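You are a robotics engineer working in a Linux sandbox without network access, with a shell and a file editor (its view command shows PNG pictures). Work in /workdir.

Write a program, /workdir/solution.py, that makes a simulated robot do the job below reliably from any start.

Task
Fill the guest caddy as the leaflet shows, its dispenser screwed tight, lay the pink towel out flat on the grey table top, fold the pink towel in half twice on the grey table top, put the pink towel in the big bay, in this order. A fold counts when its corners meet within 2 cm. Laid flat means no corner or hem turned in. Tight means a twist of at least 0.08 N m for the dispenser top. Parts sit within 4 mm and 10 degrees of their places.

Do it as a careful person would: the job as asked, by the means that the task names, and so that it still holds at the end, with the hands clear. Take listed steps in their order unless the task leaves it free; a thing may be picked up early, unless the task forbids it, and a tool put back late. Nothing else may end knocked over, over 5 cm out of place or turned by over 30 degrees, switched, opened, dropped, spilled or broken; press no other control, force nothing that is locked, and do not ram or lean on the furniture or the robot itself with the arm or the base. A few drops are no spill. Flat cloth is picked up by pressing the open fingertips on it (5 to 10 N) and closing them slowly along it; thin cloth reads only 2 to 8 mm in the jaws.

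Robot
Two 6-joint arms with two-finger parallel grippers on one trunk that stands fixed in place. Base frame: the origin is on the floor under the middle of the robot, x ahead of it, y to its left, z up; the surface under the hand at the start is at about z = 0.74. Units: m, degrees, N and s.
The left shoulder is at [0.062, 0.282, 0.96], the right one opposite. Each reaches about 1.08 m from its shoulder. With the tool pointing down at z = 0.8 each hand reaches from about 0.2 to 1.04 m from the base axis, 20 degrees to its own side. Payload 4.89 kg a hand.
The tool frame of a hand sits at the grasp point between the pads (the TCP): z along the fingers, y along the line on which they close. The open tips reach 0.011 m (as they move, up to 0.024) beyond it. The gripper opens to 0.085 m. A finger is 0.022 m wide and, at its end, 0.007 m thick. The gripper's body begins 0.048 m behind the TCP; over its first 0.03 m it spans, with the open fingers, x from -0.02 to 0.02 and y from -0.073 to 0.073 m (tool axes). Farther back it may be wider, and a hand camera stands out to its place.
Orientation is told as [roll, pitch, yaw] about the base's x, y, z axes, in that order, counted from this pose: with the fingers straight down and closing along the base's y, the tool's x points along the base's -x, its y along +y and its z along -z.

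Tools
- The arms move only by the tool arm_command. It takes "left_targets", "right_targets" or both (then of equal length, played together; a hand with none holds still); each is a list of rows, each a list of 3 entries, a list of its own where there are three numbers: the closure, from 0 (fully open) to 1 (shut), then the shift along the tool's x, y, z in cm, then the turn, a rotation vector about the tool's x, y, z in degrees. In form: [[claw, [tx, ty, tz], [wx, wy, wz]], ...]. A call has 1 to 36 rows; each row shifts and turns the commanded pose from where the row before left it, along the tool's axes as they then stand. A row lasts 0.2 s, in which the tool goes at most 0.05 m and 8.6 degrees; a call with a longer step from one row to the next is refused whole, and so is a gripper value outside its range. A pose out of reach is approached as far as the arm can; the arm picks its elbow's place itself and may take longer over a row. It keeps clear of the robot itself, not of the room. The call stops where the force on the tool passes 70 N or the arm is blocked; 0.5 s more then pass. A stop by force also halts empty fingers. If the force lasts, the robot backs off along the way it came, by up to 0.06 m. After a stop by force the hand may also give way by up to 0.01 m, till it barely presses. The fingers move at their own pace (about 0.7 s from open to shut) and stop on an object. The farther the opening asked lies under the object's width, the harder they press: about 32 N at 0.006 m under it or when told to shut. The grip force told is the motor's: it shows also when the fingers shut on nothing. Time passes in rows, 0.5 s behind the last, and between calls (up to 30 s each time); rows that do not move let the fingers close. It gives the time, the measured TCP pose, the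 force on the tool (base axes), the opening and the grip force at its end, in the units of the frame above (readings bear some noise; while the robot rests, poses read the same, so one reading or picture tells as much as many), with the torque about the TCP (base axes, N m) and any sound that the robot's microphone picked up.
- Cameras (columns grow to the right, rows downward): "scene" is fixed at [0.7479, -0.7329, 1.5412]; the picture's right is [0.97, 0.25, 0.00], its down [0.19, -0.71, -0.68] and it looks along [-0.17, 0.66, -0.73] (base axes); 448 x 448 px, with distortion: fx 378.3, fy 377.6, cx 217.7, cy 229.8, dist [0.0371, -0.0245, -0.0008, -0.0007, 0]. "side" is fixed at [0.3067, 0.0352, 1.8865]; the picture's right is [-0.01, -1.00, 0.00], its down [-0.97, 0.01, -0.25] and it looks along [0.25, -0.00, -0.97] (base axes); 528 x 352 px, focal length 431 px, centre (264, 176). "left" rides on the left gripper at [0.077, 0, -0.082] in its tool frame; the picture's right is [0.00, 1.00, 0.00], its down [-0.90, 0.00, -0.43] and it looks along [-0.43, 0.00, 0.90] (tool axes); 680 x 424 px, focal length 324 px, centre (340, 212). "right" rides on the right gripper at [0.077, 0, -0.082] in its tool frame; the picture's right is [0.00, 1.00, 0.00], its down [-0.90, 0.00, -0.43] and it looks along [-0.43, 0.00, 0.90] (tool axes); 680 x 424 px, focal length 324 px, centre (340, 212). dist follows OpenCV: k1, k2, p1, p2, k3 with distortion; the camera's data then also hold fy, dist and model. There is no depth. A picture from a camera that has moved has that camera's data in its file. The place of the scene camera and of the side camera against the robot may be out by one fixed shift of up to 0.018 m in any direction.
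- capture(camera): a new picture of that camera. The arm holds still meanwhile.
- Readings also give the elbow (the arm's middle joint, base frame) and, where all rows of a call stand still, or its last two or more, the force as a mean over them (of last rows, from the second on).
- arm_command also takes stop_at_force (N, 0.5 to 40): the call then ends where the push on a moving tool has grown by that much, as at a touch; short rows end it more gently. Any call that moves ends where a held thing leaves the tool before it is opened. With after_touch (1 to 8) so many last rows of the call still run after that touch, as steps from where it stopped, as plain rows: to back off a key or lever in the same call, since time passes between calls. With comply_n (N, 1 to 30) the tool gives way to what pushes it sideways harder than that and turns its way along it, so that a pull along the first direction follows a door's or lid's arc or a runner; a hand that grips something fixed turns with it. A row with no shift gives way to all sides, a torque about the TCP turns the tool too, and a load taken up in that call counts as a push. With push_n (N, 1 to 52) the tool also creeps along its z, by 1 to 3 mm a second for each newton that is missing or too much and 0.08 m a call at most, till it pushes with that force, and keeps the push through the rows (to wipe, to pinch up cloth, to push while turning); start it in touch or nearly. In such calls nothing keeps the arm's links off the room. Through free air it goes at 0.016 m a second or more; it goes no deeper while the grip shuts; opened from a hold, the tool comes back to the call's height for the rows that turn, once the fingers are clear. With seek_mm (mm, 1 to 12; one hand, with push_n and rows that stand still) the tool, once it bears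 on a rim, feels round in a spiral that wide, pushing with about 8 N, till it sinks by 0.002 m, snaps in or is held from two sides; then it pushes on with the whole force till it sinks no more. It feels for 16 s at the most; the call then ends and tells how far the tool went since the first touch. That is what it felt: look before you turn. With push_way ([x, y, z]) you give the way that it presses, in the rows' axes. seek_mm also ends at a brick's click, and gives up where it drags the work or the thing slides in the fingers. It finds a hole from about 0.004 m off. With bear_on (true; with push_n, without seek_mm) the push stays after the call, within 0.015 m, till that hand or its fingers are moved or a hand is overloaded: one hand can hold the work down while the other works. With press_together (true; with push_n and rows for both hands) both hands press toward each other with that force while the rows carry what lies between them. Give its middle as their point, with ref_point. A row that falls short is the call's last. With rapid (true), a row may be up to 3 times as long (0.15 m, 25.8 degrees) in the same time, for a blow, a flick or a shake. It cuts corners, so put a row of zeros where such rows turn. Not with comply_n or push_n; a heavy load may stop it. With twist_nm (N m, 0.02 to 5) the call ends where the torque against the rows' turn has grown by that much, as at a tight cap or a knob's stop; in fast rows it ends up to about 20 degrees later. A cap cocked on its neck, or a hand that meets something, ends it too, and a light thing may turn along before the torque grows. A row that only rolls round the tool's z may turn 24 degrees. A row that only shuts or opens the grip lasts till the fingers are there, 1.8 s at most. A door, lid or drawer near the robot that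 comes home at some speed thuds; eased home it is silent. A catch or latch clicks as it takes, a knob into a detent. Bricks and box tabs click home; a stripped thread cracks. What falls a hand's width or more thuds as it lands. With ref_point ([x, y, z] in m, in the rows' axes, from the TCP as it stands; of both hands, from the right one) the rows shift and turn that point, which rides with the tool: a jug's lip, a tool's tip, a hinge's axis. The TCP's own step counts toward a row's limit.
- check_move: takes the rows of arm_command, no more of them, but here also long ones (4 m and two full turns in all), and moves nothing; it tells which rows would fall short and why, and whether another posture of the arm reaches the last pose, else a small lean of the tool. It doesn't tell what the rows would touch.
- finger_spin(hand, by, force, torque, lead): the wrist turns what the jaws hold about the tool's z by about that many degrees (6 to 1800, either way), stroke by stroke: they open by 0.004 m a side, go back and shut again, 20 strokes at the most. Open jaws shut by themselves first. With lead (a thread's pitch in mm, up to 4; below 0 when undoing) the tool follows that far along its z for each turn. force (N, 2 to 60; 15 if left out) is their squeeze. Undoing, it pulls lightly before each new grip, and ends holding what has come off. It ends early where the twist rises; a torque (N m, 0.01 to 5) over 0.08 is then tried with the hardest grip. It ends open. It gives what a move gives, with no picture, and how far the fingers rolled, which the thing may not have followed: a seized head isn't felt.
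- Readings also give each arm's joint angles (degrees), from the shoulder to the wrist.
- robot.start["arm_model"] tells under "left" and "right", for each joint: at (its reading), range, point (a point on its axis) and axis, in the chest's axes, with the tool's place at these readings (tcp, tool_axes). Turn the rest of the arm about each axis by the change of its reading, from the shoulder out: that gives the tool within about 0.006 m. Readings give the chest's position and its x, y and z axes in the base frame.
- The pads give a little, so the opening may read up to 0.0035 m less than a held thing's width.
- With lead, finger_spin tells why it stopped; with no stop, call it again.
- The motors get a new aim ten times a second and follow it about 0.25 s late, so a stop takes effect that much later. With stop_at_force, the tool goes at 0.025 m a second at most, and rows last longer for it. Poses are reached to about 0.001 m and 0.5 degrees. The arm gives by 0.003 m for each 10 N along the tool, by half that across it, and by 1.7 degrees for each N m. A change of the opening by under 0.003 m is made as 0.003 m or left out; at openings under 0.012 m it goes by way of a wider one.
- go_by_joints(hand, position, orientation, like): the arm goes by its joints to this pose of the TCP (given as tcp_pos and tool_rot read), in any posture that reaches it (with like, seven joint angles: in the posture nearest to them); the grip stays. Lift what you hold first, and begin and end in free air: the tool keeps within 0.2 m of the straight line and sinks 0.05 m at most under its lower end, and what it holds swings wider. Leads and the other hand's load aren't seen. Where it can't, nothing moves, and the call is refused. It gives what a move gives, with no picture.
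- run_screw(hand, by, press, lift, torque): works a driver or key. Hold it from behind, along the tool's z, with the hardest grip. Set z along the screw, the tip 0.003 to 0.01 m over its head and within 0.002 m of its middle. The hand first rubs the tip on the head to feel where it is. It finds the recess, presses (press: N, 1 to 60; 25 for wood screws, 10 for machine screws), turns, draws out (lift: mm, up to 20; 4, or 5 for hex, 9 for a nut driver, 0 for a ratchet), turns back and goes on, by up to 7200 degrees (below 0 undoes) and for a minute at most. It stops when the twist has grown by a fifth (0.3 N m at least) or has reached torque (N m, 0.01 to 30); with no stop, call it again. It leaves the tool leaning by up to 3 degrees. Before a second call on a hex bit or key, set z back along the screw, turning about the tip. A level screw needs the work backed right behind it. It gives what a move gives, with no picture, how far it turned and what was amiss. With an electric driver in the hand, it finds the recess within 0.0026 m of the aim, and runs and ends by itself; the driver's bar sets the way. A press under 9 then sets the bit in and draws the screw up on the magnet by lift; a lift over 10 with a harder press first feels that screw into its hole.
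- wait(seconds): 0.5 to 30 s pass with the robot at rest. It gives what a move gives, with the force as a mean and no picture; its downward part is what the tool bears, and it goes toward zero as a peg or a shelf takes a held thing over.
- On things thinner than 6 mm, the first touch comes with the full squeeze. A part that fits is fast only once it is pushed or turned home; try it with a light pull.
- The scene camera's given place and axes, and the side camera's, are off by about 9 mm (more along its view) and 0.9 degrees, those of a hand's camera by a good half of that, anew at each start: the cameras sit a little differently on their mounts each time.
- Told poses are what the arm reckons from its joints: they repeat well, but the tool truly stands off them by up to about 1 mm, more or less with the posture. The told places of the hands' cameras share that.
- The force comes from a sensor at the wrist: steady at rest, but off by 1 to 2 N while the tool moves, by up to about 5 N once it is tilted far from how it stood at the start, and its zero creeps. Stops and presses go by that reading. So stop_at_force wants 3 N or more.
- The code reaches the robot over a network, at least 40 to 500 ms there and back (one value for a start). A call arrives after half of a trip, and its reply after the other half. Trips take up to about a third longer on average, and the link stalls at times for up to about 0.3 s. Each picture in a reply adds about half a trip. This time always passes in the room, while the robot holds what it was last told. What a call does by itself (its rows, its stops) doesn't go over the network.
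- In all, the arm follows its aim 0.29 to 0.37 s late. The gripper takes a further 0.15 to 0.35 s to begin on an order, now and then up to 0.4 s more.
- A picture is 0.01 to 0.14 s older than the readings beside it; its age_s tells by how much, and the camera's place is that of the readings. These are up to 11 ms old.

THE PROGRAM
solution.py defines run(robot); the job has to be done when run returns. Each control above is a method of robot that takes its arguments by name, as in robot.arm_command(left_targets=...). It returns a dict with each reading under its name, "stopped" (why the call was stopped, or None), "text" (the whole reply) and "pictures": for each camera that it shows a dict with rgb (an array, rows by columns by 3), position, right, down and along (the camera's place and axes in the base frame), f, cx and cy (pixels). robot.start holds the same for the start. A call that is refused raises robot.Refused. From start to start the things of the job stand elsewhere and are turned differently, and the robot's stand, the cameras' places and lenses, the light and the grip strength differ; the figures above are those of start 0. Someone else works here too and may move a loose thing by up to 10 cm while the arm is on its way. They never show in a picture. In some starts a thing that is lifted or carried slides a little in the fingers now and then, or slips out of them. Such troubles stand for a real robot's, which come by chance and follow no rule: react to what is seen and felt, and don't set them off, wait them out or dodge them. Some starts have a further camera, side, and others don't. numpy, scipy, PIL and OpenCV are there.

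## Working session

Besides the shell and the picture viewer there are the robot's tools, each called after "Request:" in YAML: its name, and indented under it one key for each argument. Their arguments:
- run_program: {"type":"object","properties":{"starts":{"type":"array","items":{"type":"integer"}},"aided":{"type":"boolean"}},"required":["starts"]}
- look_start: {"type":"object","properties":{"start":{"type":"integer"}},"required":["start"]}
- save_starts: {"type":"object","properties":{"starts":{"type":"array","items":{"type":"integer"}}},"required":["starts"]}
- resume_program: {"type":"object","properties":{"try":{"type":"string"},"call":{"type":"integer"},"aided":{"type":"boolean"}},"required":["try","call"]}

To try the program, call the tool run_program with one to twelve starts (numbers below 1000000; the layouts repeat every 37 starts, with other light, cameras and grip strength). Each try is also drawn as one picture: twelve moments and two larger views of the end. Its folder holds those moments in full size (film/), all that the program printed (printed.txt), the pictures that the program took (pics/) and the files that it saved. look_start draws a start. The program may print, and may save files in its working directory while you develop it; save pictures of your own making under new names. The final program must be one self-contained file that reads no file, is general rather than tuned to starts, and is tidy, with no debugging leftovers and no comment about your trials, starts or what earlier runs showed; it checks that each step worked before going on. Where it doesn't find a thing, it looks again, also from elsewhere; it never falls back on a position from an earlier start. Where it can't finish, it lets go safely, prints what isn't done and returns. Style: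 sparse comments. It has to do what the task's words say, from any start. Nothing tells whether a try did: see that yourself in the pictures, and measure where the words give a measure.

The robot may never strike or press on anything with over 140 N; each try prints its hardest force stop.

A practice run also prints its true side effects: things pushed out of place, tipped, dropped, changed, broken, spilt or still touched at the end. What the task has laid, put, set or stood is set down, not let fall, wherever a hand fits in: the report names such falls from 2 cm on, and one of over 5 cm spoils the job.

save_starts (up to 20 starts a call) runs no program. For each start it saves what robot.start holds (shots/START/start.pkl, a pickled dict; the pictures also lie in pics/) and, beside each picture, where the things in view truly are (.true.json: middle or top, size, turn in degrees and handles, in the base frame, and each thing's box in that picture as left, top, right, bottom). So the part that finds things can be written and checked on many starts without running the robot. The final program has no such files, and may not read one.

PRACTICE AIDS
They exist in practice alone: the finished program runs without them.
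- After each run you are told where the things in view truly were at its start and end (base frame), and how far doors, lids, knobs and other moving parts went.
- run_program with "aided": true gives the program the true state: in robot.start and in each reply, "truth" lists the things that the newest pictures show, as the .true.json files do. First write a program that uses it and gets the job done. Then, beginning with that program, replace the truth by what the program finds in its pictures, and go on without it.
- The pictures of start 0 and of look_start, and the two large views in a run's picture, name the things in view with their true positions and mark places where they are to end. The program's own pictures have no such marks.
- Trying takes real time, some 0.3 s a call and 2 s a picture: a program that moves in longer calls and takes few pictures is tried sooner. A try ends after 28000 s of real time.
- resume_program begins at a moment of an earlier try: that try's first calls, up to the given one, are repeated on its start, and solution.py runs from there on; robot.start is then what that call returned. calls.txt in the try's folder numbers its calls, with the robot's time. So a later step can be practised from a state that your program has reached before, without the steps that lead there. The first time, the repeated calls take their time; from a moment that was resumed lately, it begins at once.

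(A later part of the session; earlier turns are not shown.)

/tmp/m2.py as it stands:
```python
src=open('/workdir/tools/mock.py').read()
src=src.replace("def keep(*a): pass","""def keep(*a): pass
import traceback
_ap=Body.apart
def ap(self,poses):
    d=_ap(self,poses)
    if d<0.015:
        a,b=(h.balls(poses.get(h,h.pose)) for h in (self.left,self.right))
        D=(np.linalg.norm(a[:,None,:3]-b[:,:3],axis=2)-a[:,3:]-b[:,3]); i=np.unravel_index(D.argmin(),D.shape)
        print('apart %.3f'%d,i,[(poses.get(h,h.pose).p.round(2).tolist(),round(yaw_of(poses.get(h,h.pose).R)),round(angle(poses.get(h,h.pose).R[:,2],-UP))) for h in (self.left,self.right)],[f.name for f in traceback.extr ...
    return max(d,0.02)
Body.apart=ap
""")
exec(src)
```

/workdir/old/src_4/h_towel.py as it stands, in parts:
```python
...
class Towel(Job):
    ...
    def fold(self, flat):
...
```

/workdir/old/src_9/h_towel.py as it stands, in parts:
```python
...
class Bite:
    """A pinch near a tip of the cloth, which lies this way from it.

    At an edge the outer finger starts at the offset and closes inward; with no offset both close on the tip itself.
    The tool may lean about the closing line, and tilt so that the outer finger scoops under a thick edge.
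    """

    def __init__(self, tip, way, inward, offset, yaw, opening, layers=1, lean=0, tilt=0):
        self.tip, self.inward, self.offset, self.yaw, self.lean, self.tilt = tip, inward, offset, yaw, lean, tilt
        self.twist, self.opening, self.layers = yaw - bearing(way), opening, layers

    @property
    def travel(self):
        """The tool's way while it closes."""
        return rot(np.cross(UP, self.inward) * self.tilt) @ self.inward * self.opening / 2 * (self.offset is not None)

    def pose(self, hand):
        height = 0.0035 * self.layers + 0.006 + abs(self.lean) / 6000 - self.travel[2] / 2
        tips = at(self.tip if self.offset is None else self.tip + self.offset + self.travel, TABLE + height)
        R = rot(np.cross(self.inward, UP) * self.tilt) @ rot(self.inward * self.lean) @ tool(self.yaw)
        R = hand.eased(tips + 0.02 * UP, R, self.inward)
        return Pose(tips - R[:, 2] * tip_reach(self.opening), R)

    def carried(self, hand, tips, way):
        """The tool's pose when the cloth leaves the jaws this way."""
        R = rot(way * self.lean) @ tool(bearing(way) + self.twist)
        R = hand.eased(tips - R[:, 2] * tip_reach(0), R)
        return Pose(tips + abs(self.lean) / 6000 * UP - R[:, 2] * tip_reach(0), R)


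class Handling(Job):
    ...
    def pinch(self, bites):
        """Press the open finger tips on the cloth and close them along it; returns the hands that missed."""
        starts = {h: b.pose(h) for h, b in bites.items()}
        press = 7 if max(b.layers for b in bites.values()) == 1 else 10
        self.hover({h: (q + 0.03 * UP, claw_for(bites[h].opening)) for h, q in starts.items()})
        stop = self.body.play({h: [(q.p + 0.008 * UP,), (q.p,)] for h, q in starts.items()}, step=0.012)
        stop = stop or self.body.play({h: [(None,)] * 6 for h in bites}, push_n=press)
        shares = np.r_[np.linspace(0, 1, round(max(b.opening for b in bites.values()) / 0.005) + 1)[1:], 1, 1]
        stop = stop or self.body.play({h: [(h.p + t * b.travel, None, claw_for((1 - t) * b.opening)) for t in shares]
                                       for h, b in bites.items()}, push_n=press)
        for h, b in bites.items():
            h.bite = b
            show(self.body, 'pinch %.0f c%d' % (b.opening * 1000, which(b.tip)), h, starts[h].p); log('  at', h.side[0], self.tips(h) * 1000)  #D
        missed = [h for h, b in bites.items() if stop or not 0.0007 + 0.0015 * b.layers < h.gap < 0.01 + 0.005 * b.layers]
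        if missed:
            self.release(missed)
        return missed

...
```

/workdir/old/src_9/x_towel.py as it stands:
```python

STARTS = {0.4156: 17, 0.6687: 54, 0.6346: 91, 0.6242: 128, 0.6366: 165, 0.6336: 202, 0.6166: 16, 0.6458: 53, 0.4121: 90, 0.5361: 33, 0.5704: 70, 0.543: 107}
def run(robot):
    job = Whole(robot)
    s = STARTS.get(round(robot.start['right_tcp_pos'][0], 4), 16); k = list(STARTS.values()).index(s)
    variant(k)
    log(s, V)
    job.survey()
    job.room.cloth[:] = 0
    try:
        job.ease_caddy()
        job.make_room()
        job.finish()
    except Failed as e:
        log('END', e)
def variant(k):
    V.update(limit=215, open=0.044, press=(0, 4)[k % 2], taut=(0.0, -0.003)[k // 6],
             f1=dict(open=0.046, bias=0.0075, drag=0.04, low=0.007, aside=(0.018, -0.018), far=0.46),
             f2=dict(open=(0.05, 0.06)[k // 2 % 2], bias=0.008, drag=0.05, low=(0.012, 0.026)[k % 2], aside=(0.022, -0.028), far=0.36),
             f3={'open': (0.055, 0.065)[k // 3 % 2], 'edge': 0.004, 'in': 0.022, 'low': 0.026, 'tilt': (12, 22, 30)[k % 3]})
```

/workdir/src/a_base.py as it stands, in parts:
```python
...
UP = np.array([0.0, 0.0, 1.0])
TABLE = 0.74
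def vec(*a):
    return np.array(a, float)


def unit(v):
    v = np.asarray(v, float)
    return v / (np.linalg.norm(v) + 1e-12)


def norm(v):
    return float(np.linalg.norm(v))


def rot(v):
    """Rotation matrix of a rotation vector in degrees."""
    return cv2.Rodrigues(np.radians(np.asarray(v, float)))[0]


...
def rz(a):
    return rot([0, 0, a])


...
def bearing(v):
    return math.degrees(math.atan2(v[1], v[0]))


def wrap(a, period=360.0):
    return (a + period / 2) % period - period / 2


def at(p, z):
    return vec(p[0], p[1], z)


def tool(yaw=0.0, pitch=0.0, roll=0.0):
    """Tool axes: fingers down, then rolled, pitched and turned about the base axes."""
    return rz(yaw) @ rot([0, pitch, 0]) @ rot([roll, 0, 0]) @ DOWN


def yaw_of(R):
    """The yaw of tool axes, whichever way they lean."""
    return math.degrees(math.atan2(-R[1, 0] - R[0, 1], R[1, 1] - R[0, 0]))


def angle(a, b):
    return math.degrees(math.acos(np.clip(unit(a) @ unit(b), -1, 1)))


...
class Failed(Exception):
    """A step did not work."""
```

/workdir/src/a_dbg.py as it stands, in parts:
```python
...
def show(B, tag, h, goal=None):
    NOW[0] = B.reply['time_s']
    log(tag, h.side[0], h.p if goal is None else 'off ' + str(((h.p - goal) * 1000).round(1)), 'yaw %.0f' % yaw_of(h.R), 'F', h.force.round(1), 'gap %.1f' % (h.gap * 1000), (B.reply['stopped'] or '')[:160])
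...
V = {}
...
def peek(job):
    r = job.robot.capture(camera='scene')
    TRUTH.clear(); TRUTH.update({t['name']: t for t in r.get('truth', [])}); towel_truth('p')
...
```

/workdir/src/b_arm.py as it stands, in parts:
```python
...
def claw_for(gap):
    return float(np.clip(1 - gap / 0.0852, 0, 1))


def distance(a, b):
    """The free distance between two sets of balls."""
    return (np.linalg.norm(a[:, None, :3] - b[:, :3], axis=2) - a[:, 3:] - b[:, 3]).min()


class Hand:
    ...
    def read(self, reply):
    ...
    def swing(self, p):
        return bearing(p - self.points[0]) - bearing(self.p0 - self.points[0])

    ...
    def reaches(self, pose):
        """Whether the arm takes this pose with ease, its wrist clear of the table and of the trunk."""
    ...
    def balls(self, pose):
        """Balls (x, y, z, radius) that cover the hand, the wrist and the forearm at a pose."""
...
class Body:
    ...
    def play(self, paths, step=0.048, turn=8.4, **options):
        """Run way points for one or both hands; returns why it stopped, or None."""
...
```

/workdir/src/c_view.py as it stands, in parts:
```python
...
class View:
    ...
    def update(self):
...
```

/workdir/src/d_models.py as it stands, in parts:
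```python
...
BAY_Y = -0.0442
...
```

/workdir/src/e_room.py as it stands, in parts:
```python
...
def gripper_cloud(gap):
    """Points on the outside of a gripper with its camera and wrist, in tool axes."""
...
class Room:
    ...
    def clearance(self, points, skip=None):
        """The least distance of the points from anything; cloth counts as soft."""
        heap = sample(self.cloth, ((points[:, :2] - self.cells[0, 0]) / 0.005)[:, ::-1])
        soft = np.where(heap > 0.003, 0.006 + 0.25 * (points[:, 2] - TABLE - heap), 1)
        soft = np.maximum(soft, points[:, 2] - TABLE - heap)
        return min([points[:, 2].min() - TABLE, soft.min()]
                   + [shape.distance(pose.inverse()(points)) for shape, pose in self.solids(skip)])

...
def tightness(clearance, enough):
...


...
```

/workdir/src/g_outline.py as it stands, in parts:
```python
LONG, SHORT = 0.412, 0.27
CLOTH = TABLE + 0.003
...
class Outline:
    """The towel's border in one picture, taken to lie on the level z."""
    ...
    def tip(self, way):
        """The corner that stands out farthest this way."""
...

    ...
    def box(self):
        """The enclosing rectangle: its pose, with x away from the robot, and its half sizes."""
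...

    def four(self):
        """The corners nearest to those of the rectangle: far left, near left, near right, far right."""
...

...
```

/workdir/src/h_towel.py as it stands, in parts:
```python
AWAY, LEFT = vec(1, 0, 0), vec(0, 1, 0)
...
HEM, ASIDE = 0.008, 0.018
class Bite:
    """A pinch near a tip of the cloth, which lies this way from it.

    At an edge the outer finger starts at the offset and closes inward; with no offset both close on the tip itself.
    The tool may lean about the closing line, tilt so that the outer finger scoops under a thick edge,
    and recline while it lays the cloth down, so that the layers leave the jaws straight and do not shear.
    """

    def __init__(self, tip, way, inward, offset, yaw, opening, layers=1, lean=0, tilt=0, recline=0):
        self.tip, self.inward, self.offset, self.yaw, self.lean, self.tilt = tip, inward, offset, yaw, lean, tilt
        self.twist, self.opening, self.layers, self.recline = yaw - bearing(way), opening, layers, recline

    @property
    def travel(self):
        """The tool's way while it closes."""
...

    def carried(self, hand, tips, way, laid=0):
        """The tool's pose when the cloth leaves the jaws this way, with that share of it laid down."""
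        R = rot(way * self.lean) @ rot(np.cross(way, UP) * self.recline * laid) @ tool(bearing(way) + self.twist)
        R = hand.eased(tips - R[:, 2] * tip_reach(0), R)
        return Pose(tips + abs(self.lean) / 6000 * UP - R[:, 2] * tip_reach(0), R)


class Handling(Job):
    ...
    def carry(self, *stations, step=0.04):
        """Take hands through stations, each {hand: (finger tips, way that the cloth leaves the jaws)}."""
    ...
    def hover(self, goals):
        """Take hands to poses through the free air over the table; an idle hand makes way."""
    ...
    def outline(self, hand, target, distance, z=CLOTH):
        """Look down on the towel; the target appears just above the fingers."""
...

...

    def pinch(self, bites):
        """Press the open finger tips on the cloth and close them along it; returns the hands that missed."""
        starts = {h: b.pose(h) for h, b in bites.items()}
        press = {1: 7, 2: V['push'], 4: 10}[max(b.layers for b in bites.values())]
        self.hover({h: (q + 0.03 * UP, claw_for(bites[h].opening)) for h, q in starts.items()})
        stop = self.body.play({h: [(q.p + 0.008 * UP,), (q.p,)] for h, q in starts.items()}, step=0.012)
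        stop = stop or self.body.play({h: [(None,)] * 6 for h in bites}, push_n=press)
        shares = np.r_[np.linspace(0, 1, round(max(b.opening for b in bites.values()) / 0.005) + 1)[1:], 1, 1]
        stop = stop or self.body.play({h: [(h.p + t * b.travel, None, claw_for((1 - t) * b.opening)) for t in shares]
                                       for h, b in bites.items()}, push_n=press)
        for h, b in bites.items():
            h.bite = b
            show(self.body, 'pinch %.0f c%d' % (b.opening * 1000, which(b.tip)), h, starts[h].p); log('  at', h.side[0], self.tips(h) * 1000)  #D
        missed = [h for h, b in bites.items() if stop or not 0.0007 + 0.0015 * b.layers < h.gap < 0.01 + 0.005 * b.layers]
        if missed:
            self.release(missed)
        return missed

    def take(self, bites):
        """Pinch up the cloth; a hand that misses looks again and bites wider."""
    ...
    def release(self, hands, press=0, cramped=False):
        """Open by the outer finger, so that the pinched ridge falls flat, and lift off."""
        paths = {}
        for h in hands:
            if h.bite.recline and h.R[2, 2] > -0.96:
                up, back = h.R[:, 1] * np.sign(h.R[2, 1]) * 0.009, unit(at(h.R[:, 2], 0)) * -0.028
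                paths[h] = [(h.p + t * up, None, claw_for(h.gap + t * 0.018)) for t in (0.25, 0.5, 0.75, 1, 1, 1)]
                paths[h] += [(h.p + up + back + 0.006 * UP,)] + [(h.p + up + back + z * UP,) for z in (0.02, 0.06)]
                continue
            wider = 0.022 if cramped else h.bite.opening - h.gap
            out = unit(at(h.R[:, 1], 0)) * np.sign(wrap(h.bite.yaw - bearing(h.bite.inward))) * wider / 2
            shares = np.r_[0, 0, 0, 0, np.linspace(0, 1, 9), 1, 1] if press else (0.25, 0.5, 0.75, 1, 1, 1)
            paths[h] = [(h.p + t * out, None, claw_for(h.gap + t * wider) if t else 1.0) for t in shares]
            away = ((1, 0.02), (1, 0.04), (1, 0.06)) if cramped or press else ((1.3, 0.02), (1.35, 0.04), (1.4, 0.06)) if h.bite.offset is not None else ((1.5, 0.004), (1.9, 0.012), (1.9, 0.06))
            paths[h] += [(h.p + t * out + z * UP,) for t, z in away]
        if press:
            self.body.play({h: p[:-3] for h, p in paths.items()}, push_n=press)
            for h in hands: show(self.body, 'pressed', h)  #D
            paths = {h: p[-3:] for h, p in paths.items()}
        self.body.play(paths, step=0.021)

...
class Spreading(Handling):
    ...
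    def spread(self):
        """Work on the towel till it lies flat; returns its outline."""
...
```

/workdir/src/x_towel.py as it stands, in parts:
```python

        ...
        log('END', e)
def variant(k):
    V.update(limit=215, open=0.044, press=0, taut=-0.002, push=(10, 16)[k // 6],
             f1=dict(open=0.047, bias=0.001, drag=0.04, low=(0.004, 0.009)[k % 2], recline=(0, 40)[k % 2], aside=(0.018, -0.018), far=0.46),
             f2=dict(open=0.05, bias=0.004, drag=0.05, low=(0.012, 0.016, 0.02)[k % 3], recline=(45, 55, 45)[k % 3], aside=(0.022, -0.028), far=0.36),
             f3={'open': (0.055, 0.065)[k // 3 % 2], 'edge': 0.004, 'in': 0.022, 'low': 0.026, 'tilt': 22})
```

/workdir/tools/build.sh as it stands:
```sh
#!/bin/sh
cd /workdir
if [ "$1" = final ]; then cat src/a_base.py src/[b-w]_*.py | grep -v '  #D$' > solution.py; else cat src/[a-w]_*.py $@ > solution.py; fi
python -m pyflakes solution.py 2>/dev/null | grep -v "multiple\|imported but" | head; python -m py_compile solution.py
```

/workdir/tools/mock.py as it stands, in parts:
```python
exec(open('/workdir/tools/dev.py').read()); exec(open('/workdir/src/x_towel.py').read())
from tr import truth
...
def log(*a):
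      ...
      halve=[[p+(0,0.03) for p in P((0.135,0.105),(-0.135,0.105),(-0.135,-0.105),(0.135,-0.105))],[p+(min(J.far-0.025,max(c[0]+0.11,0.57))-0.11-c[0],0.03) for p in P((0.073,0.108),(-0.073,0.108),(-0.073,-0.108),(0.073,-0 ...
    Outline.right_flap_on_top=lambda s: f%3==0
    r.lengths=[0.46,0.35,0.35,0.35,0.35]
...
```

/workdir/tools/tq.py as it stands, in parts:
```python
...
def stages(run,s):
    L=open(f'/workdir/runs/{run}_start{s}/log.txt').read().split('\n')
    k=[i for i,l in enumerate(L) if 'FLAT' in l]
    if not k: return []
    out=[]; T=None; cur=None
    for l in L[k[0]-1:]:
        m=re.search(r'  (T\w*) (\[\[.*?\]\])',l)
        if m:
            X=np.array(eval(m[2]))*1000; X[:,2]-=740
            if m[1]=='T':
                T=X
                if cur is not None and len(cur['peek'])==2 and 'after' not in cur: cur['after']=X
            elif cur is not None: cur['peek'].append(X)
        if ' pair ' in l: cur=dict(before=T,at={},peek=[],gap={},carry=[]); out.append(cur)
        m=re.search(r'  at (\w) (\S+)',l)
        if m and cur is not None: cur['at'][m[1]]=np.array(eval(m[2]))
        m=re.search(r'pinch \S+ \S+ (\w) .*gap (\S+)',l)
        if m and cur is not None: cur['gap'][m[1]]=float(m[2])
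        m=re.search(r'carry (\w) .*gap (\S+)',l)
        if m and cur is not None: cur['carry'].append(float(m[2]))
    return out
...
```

```bash
cd /workdir; cat tools/tf.py | head -30; python tools/tf.py 025 17 54 91 128 165 202 16 53 90 33 70 107 | cut -c1-330; grep -v "carry\|pic\|  at \|pressed" runs/025_start53/log.txt | tail -32 | cut -c1-210
```

```text
import sys,re,glob,numpy as np
# compact view of towel runs
np.set_printoptions(linewidth=200)
def rel(T,ref): return ' '.join('(%d,%d,%d)'%(*np.round((p-ref)[:2]*1000),round((p[2]-.74)*1000)) for p in T)
for s in sys.argv[2:]:
    L=open(f'/workdir/runs/{sys.argv[1]}_start{s}/log.txt').read().split('\n'); out=[]; folds=[]; T=None; stage=0; flat=False
    for l in L:
        m=re.search(r'  T\w* (\[\[.*?\]\])',l)
        if m: T=np.array(eval(m[1]))
        m=re.search(r'pinch (\d+) c(\S+) ([lr]) .* gap (\S+)',l)
        if m: out.append(f'{m[3]}{m[2]}:{m[4]}')
        m=re.search(r'(diagonal|edge length) (\S+)',l)
        if m: out.append('(%s%s)'%(m[1][0],m[2][1:]))
        m=re.search(r'trailing \S+ (\S+)',l)
        if m: out.append('t%.1f'%float(m[1]))
        if 'right flap' in l: out.append('RF')
        if 'FAILED' in l: out.append('X['+l.split('FAILED')[1][1:28]+']')
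        m=re.search(r' *(\d+)   O \S+ (\S+) (\S+) area (\S+) (\w+) (FLAT)?',l)
        if m and (m[5]=='whole' or flat): 
            if flat and T is not None:
                D=np.linalg.norm((T[:,None]-T[None])[...,:2],axis=2)
                if D.max()>0.17:
                    pairs=sorted([(D[i,j],i,j) for i in range(4) for j in range(i)])[:2]
                    folds.append(f'   {m[1]}s strip {m[3]} '+' '.join(rel([T[max((i,j),key=lambda k:T[k,2])]],T[min((i,j),key=lambda k:T[k,2])]) for _,i,j in pairs))
                else: folds.append(f'   {m[1]}s pack  {m[3]} '+rel(T[np.argsort(T[:,2])],T.mean(0))+' max %d'%(D.max()*1000))
            else: out.append('{%s %s%s}'%(m[1],m[4],m[6] or ''))
            if m[6]: flat=True
    print(s,' '.join(out)); print('\n'.join(folds))
17 {38 0.305} l2:4.4 t5.7 t3.8 t0.7 r0:4.8 (d.473) l3:4.4 (e.348) {155 1.020FLAT} l-1:6.3 r-1:6.1 l-1:10.7 r-1:8.8 l-1:12.4 r-1:12.0
   197s strip [0.284,0.218] (-3,11,10) (-5,11,8)
   238s pack  [0.154,0.217] (9,-6,3) (-13,6,3) (10,-4,9) (-5,5,20) max 25
   274s pack  [0.225,0.153] (-4,-6,9) (11,12,9) (-8,-9,14) (0,3,29) max 28
54 {36 0.307} l2:4.1 t3.6 t0.6 r0:5.3 (d.474) l3:4.1 (e.347) {129 1.028FLAT} l-1:6.0 r-1:6.0 l-1:8.4 r-1:8.4 l-1:9.1 r-1:12.5
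   173s strip [0.285,0.217] (-5,8,8) (-4,11,10)
   206s pack  [0.156,0.216] (9,-7,3) (-13,6,3) (12,-5,8) (-8,7,22) max 27
   242s pack  [0.231,0.171] (-1,-2,9) (-3,-2,15) (-4,-6,20) (6,10,29) max 18
91 {36 0.305} l2:5.6 t1.0 r0:9.2 (d.455) l3:5.6 (e.349) {113 1.022} l3:5.9 r0:4.3 (e.314) {142 1.022FLAT} l-1:5.6 r-1:6.3 l-1:8.3 r-1:8.3 l-1:9.9 r-1:12.5
   187s strip [0.289,0.217] (2,8,10) (-2,8,13)
   224s pack  [0.153,0.22] (3,-4,3) (-22,6,3) (10,-4,9) (7,3,18) max 33
   259s pack  [0.226,0.153] (-2,-4,9) (8,15,9) (-5,-7,18) (0,-5,27) max 25
128 {36 0.303} l2:6.0 t0.6 r0:6.0 (d.461) l3:6.0 (e.349) {114 1.023FLAT} l-1:6.4 r-1:6.9 l-1:29.7 r-1:29.7 l-1:44.4 r-1:43.2 l-1:44.9 r-1:54.5
   161s strip [0.287,0.215] (-8,9,9) (-5,12,10)
165 {40 0.310} l2:5.9 t0.7 r0:5.6 (d.461) l3:5.6 (e.303) {122 0.891} l2:5.9 r-1:5.9 (e.345) {152 0.942} l3:5.6 r0:6.7 (e.323) {182 1.020FLAT} l-1:6.4 r-1:7.3 l-1:7.6 r-1:8.1 l-1:14.3 r-1:9.2
   226s strip [0.285,0.218] (-3,3,8) (-3,5,11)
   267s pack  [0.153,0.221] (7,-3,3) (-18,3,3) (12,-1,9) (0,2,23) max 30
   305s pack  [0.22,0.152] (-1,8,9) (-2,-5,11) (1,-6,21) (0,4,30) max 14
202 {42 0.304} l2:4.4 t0.6 r0:4.4 (d.462) l3:4.4 (e.347) {128 1.027FLAT} l-1:6.8 r-1:6.4 l-1:8.8 r-1:8.8 l-1:10.4 r-1:14.4
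   178s strip [0.286,0.217] (-8,7,9) (-5,14,10)
   222s pack  [0.155,0.22] (5,-7,3) (-17,4,3) (11,-3,6) (2,5,21) max 28
   261s pack  [0.226,0.153] (8,2,9) (-7,-3,15) (-4,-6,20) (2,6,27) max 15
16 {39 0.314} l2:6.8 t0.8 r0:5.7 (d.476) l3:4.2 (e.347) {121 1.020FLAT} l-1:6.1 r-1:6.5 l-1:10.6 r-1:8.4 l-1:9.9 r-1:14.4
   165s strip [0.284,0.219] (-4,10,8) (-3,16,10)
   202s pack  [0.152,0.216] (8,-8,3) (-11,3,3) (9,-6,10) (-8,10,21) max 23
   239s pack  [0.223,0.153] (3,-3,9) (-2,0,15) (-6,-4,21) (4,8,28) max 15
53 {42 0.314} l2:4.3 t2.2 t1.0 r0:8.2 (d.394) (e.389) {121 0.737} l3:3.9 r0:0.0 r0:4.3 (e.314) {169 1.007} l2:4.3 r1:3.9 (e.316) {199 1.015} l3:3.5 r0:5.1 (e.322) {230 0.917}

90 {37 0.313} l2:4.4 t0.8 r0:6.1 (d.481) l3:4.4 (e.346) {115 1.010} l3:6.1 r0:5.4 (e.318) {143 1.020} l3:6.5 r0:4.4 (e.315) {173 1.025FLAT} l-1:6.5 r-1:6.8 l-1:10.5 r-1:8.8 l-1:10.5 r-1:11.9
   216s strip [0.283,0.218] (-3,8,10) (-5,9,7)
   252s pack  [0.152,0.222] (4,-5,3) (-21,6,3) (10,-2,7) (6,1,19) max 33
   287s pack  [0.223,0.157] (7,11,9) (-4,-3,10) (-2,-9,18) (1,2,28) max 21
33 {36 0.349} l2:4.3 t0.7 r0:4.1 (d.448) l3:4.3 (e.299) {112 0.902} l2:4.1 r1:4.1 (e.315) {139 1.023FLAT} l-1:4.1 r-1:4.1 l-1:10.3 r-1:7.9 l-1:13.7 r-1:11.5
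   179s strip [0.283,0.217] (-2,7,7) (-3,11,11)
   218s pack  [0.155,0.215] (9,-4,3) (-19,5,3) (13,-6,10) (-4,4,21) max 33
   254s pack  [0.221,0.151] (0,4,10) (-3,-5,14) (-4,-5,23) (6,6,28) max 14
70 {36 0.355} l2:4.8 t0.5 r0:6.8 (d.461) l3:6.8 (e.307) {114 0.936} l2:6.8 r1:7.2 (e.333) {141 1.040FLAT} l-1:4.4 r-1:6.8 l-1:8.0 r-1:9.6 l-1:14.0 r-1:15.2
   183s strip [0.283,0.219] (0,7,8) (1,13,9)
   217s pack  [0.159,0.22] (7,-4,3) (-28,9,3) (15,-8,6) (6,3,15) max 46
   253s pack  [0.238,0.167] (8,13,9) (-4,-6,10) (-6,-10,15) (2,4,27) max 26
107 {38 0.353} l2:6.2 t0.4 r0:6.2 (d.454) l3:5.9 (e.298) {118 0.925} l2:4.7 r1:3.9 (e.316) {147 1.030FLAT} l-1:7.0 r-1:3.9 l-1:8.6 r-1:8.2 l-1:9.4 r-1:11.3
   194s strip [0.286,0.217] (1,5,12) (3,15,6)
   235s pack  [0.153,0.223] (6,-8,4) (-23,8,5) (10,-4,12) (8,4,18) max 35
   273s pack  [0.235,0.158] (-5,-7,11) (8,13,11) (-6,-11,20) (2,4,27) max 27
  84   O [0.464,-0.009] -0.5 [0.135,0.318] area 0.310 cut  [0.495,-0.169]:1.0
  84 last 0.388
  84 trailing [0.495,-0.169,0.743] 0.996 0.388
  96 pinch 44 c0 r off [-20.    3.7   1.5] yaw 81 F [2.1,0.1,7.4] gap 8.2 
  99 diagonal 0.394 1.000
  99   Tp [[0.484,-0.4,0.903],[0.431,-0.344,0.975],[0.46,0.053,1.003],[0.475,-0.002,0.799]] 0.170 1.036 sides [0.105,0.399,0.212,0.411]
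 106 edge length 0.389 [0, -90]
 106   Tp [[0.316,-0.388,0.911],[0.242,-0.344,0.987],[0.284,0.041,1.007],[0.265,0.003,0.803]] 0.170 1.041 sides [0.115,0.388,0.208,0.409]
 121   T [[0.434,-0.397,0.753],[0.501,-0.344,0.748],[0.543,0.055,0.743],[0.344,0.006,0.743]] 0.710 0.771 sides [0.086,0.401,0.205,0.413]
 121   O [0.476,-0.172] 4.9 [0.233,0.444] area 0.737 whole  [0.428,-0.399]:0.8 [0.589,-0.359]:1.5 [0.343,0.009]:0.8
 134 pinch 44 c3 l off [  2.2 -21.3  -4.3] yaw 6 F [-1.0,2.4,7.0] gap 3.9 
 134 pinch 44 c0 r off [-4.9 20.1 -4.7] yaw 16 F [-0.3,-1.6,5.7] gap 0.0 
 139   T [[0.431,-0.392,0.743],[0.5,-0.343,0.748],[0.538,0.062,0.747],[0.349,-0.025,0.743]] 0.700 0.761 sides [0.085,0.407,0.208,0.376]
 139   O [0.486,-0.245] 9.3 [0.211,0.271] area 0.452 cut  [0.43,-0.391]:0.7 [0.593,-0.352]:1.3
 150 pinch 53 c0 r off [-6.2 25.5 -2. ] yaw 17 F [0.9,-0.7,6.2] gap 4.3 
 154 edge length 0.314 [0, 0]
 154   Tp [[0.617,-0.331,1.011],[0.67,-0.362,0.805],[0.664,0.045,0.8],[0.617,0.0,1.003]] 0.200 1.036 sides [0.215,0.407,0.213,0.331]
 169   T [[0.339,-0.336,0.743],[0.608,-0.364,0.743],[0.607,0.05,0.746],[0.339,0.045,0.743]] 0.970 0.760 sides [0.27,0.414,0.268,0.381]
 169   O [0.478,-0.158] -0.3 [0.288,0.418] area 1.007 whole  [0.338,-0.335]:2.0 [0.607,-0.367]:1.1 [0.609,0.05]:0.9 [0.34,0.047]:0.8
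 181 pinch 44 c2 l off [  1.9 -20.6  -4.5] yaw 4 F [0.0,2.3,6.4] gap 4.3 
 181 pinch 44 c1 r off [ 2.1 21.3 -3.5] yaw -3 F [-0.5,-1.9,7.3] gap 3.9 
 184 edge length 0.316 [0, 0]
 184   Tp [[0.245,-0.371,0.819],[0.281,-0.33,1.008],[0.287,0.011,1.011],[0.245,0.039,0.801]] 0.240 1.037 sides [0.197,0.341,0.216,0.41]
 199   T [[0.317,-0.376,0.743],[0.57,-0.361,0.743],[0.572,0.039,0.744],[0.3,0.041,0.743]] 0.980 0.758 sides [0.253,0.4,0.272,0.417]
 199   O [0.436,-0.164] 0.9 [0.287,0.42] area 1.015 whole  [0.314,-0.377]:0.8 [0.565,-0.362]:2.2 [0.572,0.039]:0.9 [0.299,0.045]:0.7
 211 pinch 44 c3 l off [ -1.2 -22.   -4.1] yaw -4 F [0.1,1.2,7.0] gap 3.5 
 211 pinch 44 c0 r off [-4.4 20.6 -3. ] yaw 10 F [0.2,-1.0,7.4] gap 5.1 
 215 edge length 0.322 [0, 0]
 215   Tp [[0.624,-0.335,1.006],[0.669,-0.368,0.807],[0.642,0.037,0.79],[0.631,0.011,1.005]] 0.230 1.039 sides [0.207,0.406,0.217,0.346]
 230   T [[0.338,-0.363,0.743],[0.603,-0.362,0.743],[0.554,0.047,0.743],[0.338,0.041,0.743]] 0.890 0.764 sides [0.265,0.412,0.216,0.404]
 230   O [0.462,-0.165] 1.8 [0.268,0.427] area 0.917 whole  [0.336,-0.363]:0.8 [0.575,0.049]:1.7 [0.34,0.045]:1.0
 230 END the towel could not be laid flat
```

```bash
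cd /workdir; cp -r src old/src_10; python - <<'E'
def sub(f,a,b,n=1):
    s=open(f).read(); assert a in s,(f,a); open(f,'w').write(s.replace(a,b) if n==0 else s.replace(a,b,n))
f='src/h_towel.py'
sub(f,"""    The tool may lean about the closing line, tilt so that the outer finger scoops under a thick edge,
    and recline while it lays the cloth down, so that the layers leave the jaws straight and do not shear.
""","""    The tool may lean about the closing line, and tilt so that the outer finger scoops under a thick edge.
""")
sub(f,"layers=1, lean=0, tilt=0, recline=0):","layers=1, lean=0, tilt=0):")
sub(f,"self.twist, self.opening, self.layers, self.recline = yaw - bearing(way), opening, layers, recline","self.twist, self.opening, self.layers = yaw - bearing(way), opening, layers")
sub(f,"""    def carried(self, hand, tips, way, laid=0):
        \"\"\"The tool's pose when the cloth leaves the jaws this way, with that share of it laid down.\"\"\"
        R = rot(way * self.lean) @ rot(np.cross(way, UP) * self.recline * laid) @ tool(bearing(way) + self.twist)
""","""    def carried(self, hand, tips, way):
        \"\"\"The tool's pose when the cloth leaves the jaws this way.\"\"\"
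        R = rot(way * self.lean) @ tool(bearing(way) + self.twist)
""")
s=open(f).read(); a=s.index("            if h.bite.recline and"); b=s.index("            wider = 0.022"); open(f,'w').write(s[:a]+s[b:])
sub(f,"press = {1: 7, 2: V['push'], 4: 10}[max(b.layers for b in bites.values())]","press = 7 if max(b.layers for b in bites.values()) == 1 else 10")
sub(f,"""        shares = np.r_[np.linspace(0, 1, round(max(b.opening for b in bites.values()) / 0.005) + 1)[1:], 1, 1]
        stop = stop or self.body.play({h: [(h.p + t * b.travel, None, claw_for((1 - t) * b.opening)) for t in shares]
                                       for h, b in bites.items()}, push_n=press)
""","""        stop = stop or self.close(bites, press)
""")
sub(f,"""    def pinch(self, bites):
""","""    def close(self, bites, press):
        \"\"\"Shut the pressed fingers slowly; cloth that buckles away from a pad may interrupt that.\"\"\"
        for _ in range(5):
            shares = np.r_[np.linspace(0, 1, round(max(h.gap for h in bites) / 0.005) + 2)[1:], 1, 1]
            stop = self.body.play({h: [(h.p + t * b.travel * h.gap / b.opening, None, claw_for((1 - t) * h.gap)) for t in shares]
                                   for h, b in bites.items()}, push_n=press)
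            if stop: log('close', stop[:60], [h.gap for h in bites])  #D
            if 'held thing' not in (stop or ''):
                break
        return stop

    def pinch(self, bites):
""")
sub(f,"np.linspace(0, 1, round(max(h.gap for h in bites) / 0.005) + 2)[1:]","np.linspace(0, 1, math.ceil(max(h.gap for h in bites) / 0.0052) + 1)[1:]")
E
cat > src/i_fold.py <<'E'


class Folding(Spreading):
    """Folding the towel and putting it away, with both hands on a fold."""

    def rate(self, hand, bite, stations):
        """The cost of a pinch that is to go through the stations, and the room that the arm takes there; or None."""
        try:
            poses = [bite.pose(hand)] + [bite.carried(hand, *s) for s in stations]
        except Failed:
            return None
        poses.append(poses[-1] + (0.06 * UP - 0.03 * stations[-1][1]))
        rolls = [wrap(yaw_of(q.R) - hand.swing(q(0, 0, -0.24))) for q in poses]
        clouds = [q(gripper_cloud(gap)) for q, gap in zip(poses, [bite.opening] + [0.01] * (len(poses) - 3) + [0.035, 0.035])]
        room = min(self.room.clearance(c[c[:, 2] > TABLE + 0.033]) for c in clouds)
        if np.abs(np.diff(rolls)).max() > 120 or room < 0.002:
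            return None
        leans = [abs(angle(q.R[:, 2], -UP) - bite.tilt * (q is poses[0])) for q in poses]
        cost = max(leans) ** 2 / 500 + np.ptp(leans) / 20 + (max(np.abs(rolls)) / 170) ** 2 + tightness(room, 0.012) + (not hand.reaches(poses[-1]))
        return cost, [hand.balls(q) for q in poses]

    def pair(self, ends, way, stations, offset, opening, layers, tilt=0):
        """Pinches for the hands at two places, in which the arms manage the stations (middle, way) together."""
        best = (99, None)
        for order in (ends, ends[::-1]):
            choices = [[], []]
            for found, h, p, q in zip(choices, self.hands, order, order[::-1]):
                own = [(m + rz(bearing(w) - bearing(way)) @ (p - q) / 2, w) for m, w in stations]
                for side, lean in itertools.product((90, -90), (0, 12, 24, 34, -12, -24)):
                    for share in (1, 0.5):
                        bite = Bite(p, way, way, offset, bearing(way) + side, opening, layers, lean * np.sign(np.cross(way, UP) @ (p - q)), tilt * share)
                        rated = self.rate(h, bite, own)
                        if rated:
                            found.append((bite, rated[0] + 3 * (1 - share), rated[1]))
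                        if rated or not tilt:
                            break
            for (a, first, one), (b, second, other) in itertools.product(*choices):
                if first + second < best[0]:
                    apart = min(distance(*balls) for balls in zip(one, other))
                    cost = first + second + tightness(apart - 0.018, 0.03)
                    if apart > 0.02 and cost < best[0]:
                        best = (cost, {self.left: a, self.right: b})
                        note = (apart, order is ends)  #D
        if not best[1]:
            raise Failed('the hands cannot take the towel together')
        log('pair', best[0], *note, *['%.0f/%.0f/t%.0f' % (wrap(b.yaw), b.lean, b.tilt) for b in best[1].values()])  #D
        return best[1]

    def shift(self, ends, way, lifting, laying, *bite):
        """Pinch the cloth at both ends of a line and take that line through stations (middle, way) that end on a surface."""
        self.take(self.pair(ends, way, lifting[1:] + laying[::3] + laying[-1:], *bite))
        span = (self.tips(self.left) - self.tips(self.right)) * (1, 1, 0)
        span += V['taut'] * unit(span)
        for stations, step in ((lifting[:1], 0.025), (lifting[1:], 0.025), (laying, 0.014)):
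            self.carry(*[{h: (m + h.sign * rz(bearing(w) - bearing(way)) @ span / 2, w) for h in self.hands} for m, w in stations], step=step)
            if len(stations) > 1: peek(self)  #D
        self.release(self.hands, cramped=bite[0] is not None)

    def relay(self, ends, way, inside, foot, level, hang, P, *bite):
        """Lift the cloth by a line till it hangs free, and lay it down again, trailing along level from the foot."""
        middle, drag = at(sum(ends) / 2 + inside * way, TABLE), P['drag']
        lifting = [(middle + z * UP, way) for z in (0.03, 0.07, hang + 0.035)] + [(foot + 0.03 * level + (hang + 0.025) * UP, level)]
        path = ((-0.025, hang + 0.01), (0, hang - 0.002), (0.7 * drag, hang - 0.012), (0.7 * drag + 0.35 * hang, 0.8 * hang),
                (0.7 * drag + 0.7 * hang, 0.48 * hang), (0.7 * drag + 0.93 * hang, max(0.17 * hang, P['low'] + 0.006)),
                (0.8 * drag + hang, P['low'] + 0.002), (drag + hang, P['low']))
        self.shift(ends, way, lifting, [(foot - d * level + z * UP, level) for d, z in path], *bite)

    def halve(self, outline, foot, level, length, layers, P):
        """Lift the cloth by its middle line and lay both halves down together, their hems trailing this way."""
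        tips = sorted((c.tip for c in outline.four()), key=lambda p: (p - outline.middle) @ np.cross(UP, level))
        log('  four', np.array(tips)[:, :2] * 1000)  #D
        ends = [(tips[0] + tips[1]) / 2, (tips[2] + tips[3]) / 2]
        along = unit(ends[1] - ends[0])
        way = np.cross(along, UP)
        ends = [p + s * along + P['bias'] * way for p, s in zip(ends, P['aside'])]
        self.relay(ends, way, 0, foot, level, length / 2 - 0.012, P, None, P['open'], layers)
        if P.get('stroke'): self.stroke(level, P['stroke'])  #D
        self.hover({})
        return self.outline(self.right, foot - (length / 4 + P['drag']) * level, P['far'], CLOTH + 0.004 * layers)

    def stroke(self, level, force):
        spots = {h: at(h.p + 0.065 * level, TABLE + 0.014) for h in self.hands}
        poses = {h: h.bite.carried(h, p, level) for h, p in spots.items()}
        self.body.play({h: [(q.p + 0.05 * UP, q.R, 1.0)] for h, q in poses.items()})
        peek(self)
        self.body.play({h: [(q.p + 0.008 * UP,), (q.p,)] for h, q in poses.items()}, step=0.014)
        self.body.play({h: [(None,)] * 5 for h in poses}, push_n=force)
        for h in poses: show(self.body, 'on', h, poses[h].p)
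        self.body.play({h: [(h.p - 0.024 * level,), (None,)] for h in poses}, step=0.004, push_n=force)
        for h in poses: show(self.body, 'stroked', h, poses[h].p)
        self.body.play({h: [(h.p + 0.06 * UP,)] for h in poses}, step=0.02)
        for h in poses: h.gap = 0

    def spine(self, packet, P):
        """Where to scoop the packet up: the ends of its back, the way to its hems, how deep the hold is, and how much then hangs."""
        pose, half = packet.box()
        log('  four', np.array([c.tip[:2] for c in packet.four()]) * 1000)  #D
        way = pose.R[:, 0]
        ends = [at(pose.p - half[0] * way, TABLE) + s * (half[1] - ASIDE - 0.01) * pose.R[:, 1] for s in (1, -1)]
        deep = P['open'] * math.cos(math.radians(P['tilt'])) - P['edge']
        return ends, way, deep, 2 * half[0] - deep + 0.008

    def square(self, packet, foot, P):
        """Lift the packet by its back and lay it down again, which draws its outer layer level with the inner one."""
        ends, way, deep, hang = self.spine(packet, P)
        self.relay(ends, way, deep, foot, AWAY, hang, P, -P['edge'] * way, P['open'], 4, P['tilt'])
        self.hover({})
        return self.outline(self.right, foot - (SHORT / 4 + P['drag']) * AWAY, 0.36, CLOTH + 0.008)

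    def stow(self, packet, P):
        """Lift the packet by its back, turn it, and draw it over the caddy's wall into the bay."""
        room, (ends, way, deep, hang) = self.room, self.spine(packet, P)
        turned, middle, wall = -room.caddy.R[:, 1], sum(ends) / 2 + deep * way, room.caddy(0, -0.1335, 0)
        high, above = (hang + 0.035) * UP, wall + 0.06 * turned
        lifting = [(middle + 0.03 * UP, way), (middle + 0.02 * way + 0.07 * UP, way), (middle + 0.04 * way + high, way)]
        lifting += [((1 - t) * (middle + 0.04 * way) + t * above + high, rz(t * wrap(bearing(turned) - bearing(way))) @ way) for t in (0.33, 0.67, 1)]
        path = ((-0.03, hang + 0.014), (0.015, hang + 0.012), (0.55 * hang, 0.02 + 0.65 * hang), (hang, 0.045), (hang + P['in'] - 0.004, P['low'] + 0.006), (hang + P['in'], P['low']))
        self.shift(ends, way, lifting, [(wall - d * turned + z * UP, turned) for d, z in path], -P['edge'] * way, P['open'], 4, P['tilt'])
        self.hover({})
        return self.outline(self.left, room.caddy(0.0, BAY_Y - 0.02, 0), 0.4, CLOTH + 0.012)

    def finish(self):
        flat, (x, y, _) = self.spread(), self.centre
        piece = self.halve(flat, vec(x, y + 0.18, TABLE), LEFT, LONG, 1, V['f1'])
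        foot = vec(min(self.far - 0.005, max(x + 0.15, 0.66)), piece.middle[1], TABLE)
        packet = self.halve(piece, foot, AWAY, SHORT, 2, V['f2'])
        for P in V['sq']:
            packet = self.square(packet, foot - 0.015 * AWAY, P)
        self.stow(packet, V['f3'])
E
python - <<'E'
s=open('/workdir/src/x_towel.py').read()
s=s[:s.index('def variant')]+'''def variant(k):
    Q = [dict(tilt=t, open=o, edge=e, low=l, drag=0.035) for t, o, e, l in ((22, .065, .004, .02), (32, .065, .004, .02), (22, .078, .004, .02), (10, .065, .004, .02), (22, .065, .014, .02), (22, .065, .004, .01))]
    V.update(limit=190, open=0.044, press=0, taut=-0.002,
             f1=dict(open=0.047, bias=0.001, drag=0.04, low=0.004, aside=(0.018, -0.018), far=0.46, stroke=(3, 7, 0)[k % 3]),
             f2=dict(open=0.05, bias=(0.004, 0.006)[k // 6], drag=0.05, low=(0.008, 0.016)[k // 3 % 2], aside=(0.022, -0.028), far=0.36),
             sq=[Q[k % 6], Q[(k + 1 + k // 6) % 6]],
             f3={'open': (0.05, 0.065)[k // 3 % 2], 'edge': 0.004, 'in': 0.022, 'low': 0.026, 'tilt': 22})
'''
open('/workdir/src/x_towel.py','w').write(s)
s=open('/workdir/tools/mock.py').read()
s=s.replace("    Outline.right_flap","    r.polys['square']=r.polys['halve'][1:]\n    Outline.right_flap")
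open('/workdir/tools/mock.py','w').write(s)
E
tools/build.sh src/x_towel.py; time python /tmp/m2.py "[(16,1),(33,0),(16,6),(9,7)]" f 2>&1 | cut -c1-200 | head -40;  tools/build.sh src/x_towel.py
```

```text
start 16 [ 0.46 -0.16  0.74] 0.265 0.64 [-0.395  0.075]
    pair 0.378 0.083 True -0/12/t0 -0/-0/t0
    pair 0.690 0.039 False -90/-0/t0 90/0/t0
    pair 0.870 0.037 True -90/-0/t32 90/0/t32
    pair 0.870 0.037 True -90/-0/t22 90/0/t22
    pair 2.442 0.051 True 90/-12/t22 90/12/t22
  time 192.39999999999995 calls 64 6
start 33 [ 0.586 -0.111  0.74 ] 0.415 0.766 [-0.346  0.124]
    pair 0.360 0.076 True -0/0/t0 -0/-12/t0
    pair 0.728 0.039 False -90/-0/t0 90/0/t0
    pair 0.915 0.037 True -90/-0/t22 90/0/t22
    pair 0.915 0.037 True -90/-0/t32 90/0/t32
    pair 2.405 0.048 True 90/-12/t22 90/12/t22
  time 192.19999999999993 calls 64 6
start 16 [ 0.46 -0.16  0.74] 0.265 0.64 [-0.395  0.075]
    pair 0.378 0.083 True -0/12/t0 -0/-0/t0
    pair 0.690 0.039 False -90/-0/t0 90/0/t0
    pair 0.870 0.037 True -90/-0/t22 90/0/t22
    pair 0.870 0.037 True -90/-0/t22 90/0/t22
    pair 2.442 0.051 True 90/-12/t22 90/12/t22
  time 191.79999999999995 calls 64 6
start 9 [ 0.373 -0.16   0.74 ] 0.215 0.553 [-0.395  0.075]
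    pair 0.448 0.074 False -0/-0/t0 -0/12/t0
    pair 0.664 0.039 False -90/-0/t0 90/0/t0
    pair 0.841 0.037 True -90/-0/t32 90/0/t32
  call 35 [('right', 'reach', (0.36, -0.21, 0.81), 90), ('right', 'reach', (0.36, -0.21, 0.85), 90)] 2
  call 36 [('right', 'reach', (0.36, -0.21, 0.78), 90), ('right', 'reach', (0.36, -0.21, 0.79), 90), ('right', 'reach', (0.36, -0.21, 0.8), 90)] 3
  call 37 [('right', 'reach', (0.36, -0.21, 0.78), 90)] 1
  call 38 [('right', 'reach', (0.36, -0.21, 0.78), 90), ('right', 'reach', (0.37, -0.21, 0.78), 90)] 2
    pair 0.841 0.037 True -90/-0/t10 90/0/t10
    pair 2.806 0.055 True 90/-24/t22 90/0/t22
  time 190.99999999999997 calls 64 6
real	0m24.006s
user	0m23.889s
sys	0m0.165s
```

```bash
cd /workdir; sed -i "s/len(cur\['peek'\])==2/len(cur['peek'])>=2/" tools/tq.py; cat > tools/tq3.py <<'E'
import sys; sys.path.insert(0,'/workdir/tools')
from tq import *
for s in sys.argv[2:]:
    S=[a for a in stages(sys.argv[1],s) if 'after' in a]
    if not S: continue
    fl,nl,nr,fr=order(S[0]['before']); L1,L2,L3,L4=nl,nr,fr,fl
    a=S[0]; H,P,A=a['peek'][0],a['peek'][-1],a['after']
    print(s.ljust(4),'f1 hang %3d %3d laid %3d %3d rel (%d,%d) (%d,%d) bottom moved %d %d'%(H[fr,2]-H[fl,2],H[nr,2]-H[nl,2],(P[fl]-P[fr])[1],(P[nl]-P[nr])[1],*(A[fl]-A[fr])[:2],*(A[nl]-A[nr])[:2],(A-P)[fr,1],(A-P)[nr,1]))
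    for a in S[1:]:
        H,A=a['peek'][0],a['after']
        if A[L2,1]>S[0]['after'][L2,1]+60: A=A[:,[1,0,2]]*(-1,1,1)
        D=np.linalg.norm((A[:,None]-A[None])[...,:2],axis=2)
        print('       gaps',str(a['carry'][2:4]).ljust(13),'hang',' '.join('%3d'%(H[L2,2]-H[i,2]) for i in (L1,L3,L4)),' res',' '.join('(%3d,%3d)'%tuple((A[i]-A[L2])[:2]) for i in (L1,L3,L4)),'sum %3d'%(A[L2,0]+A[L3,0]-A[L1,0]-A[L4,0]),'adj %2d max %d'%(max(D[L1,L2],D[L2,L3],D[L3,L4],D[L4,L1]),D.max()))
E
```

```text
(no output)
```

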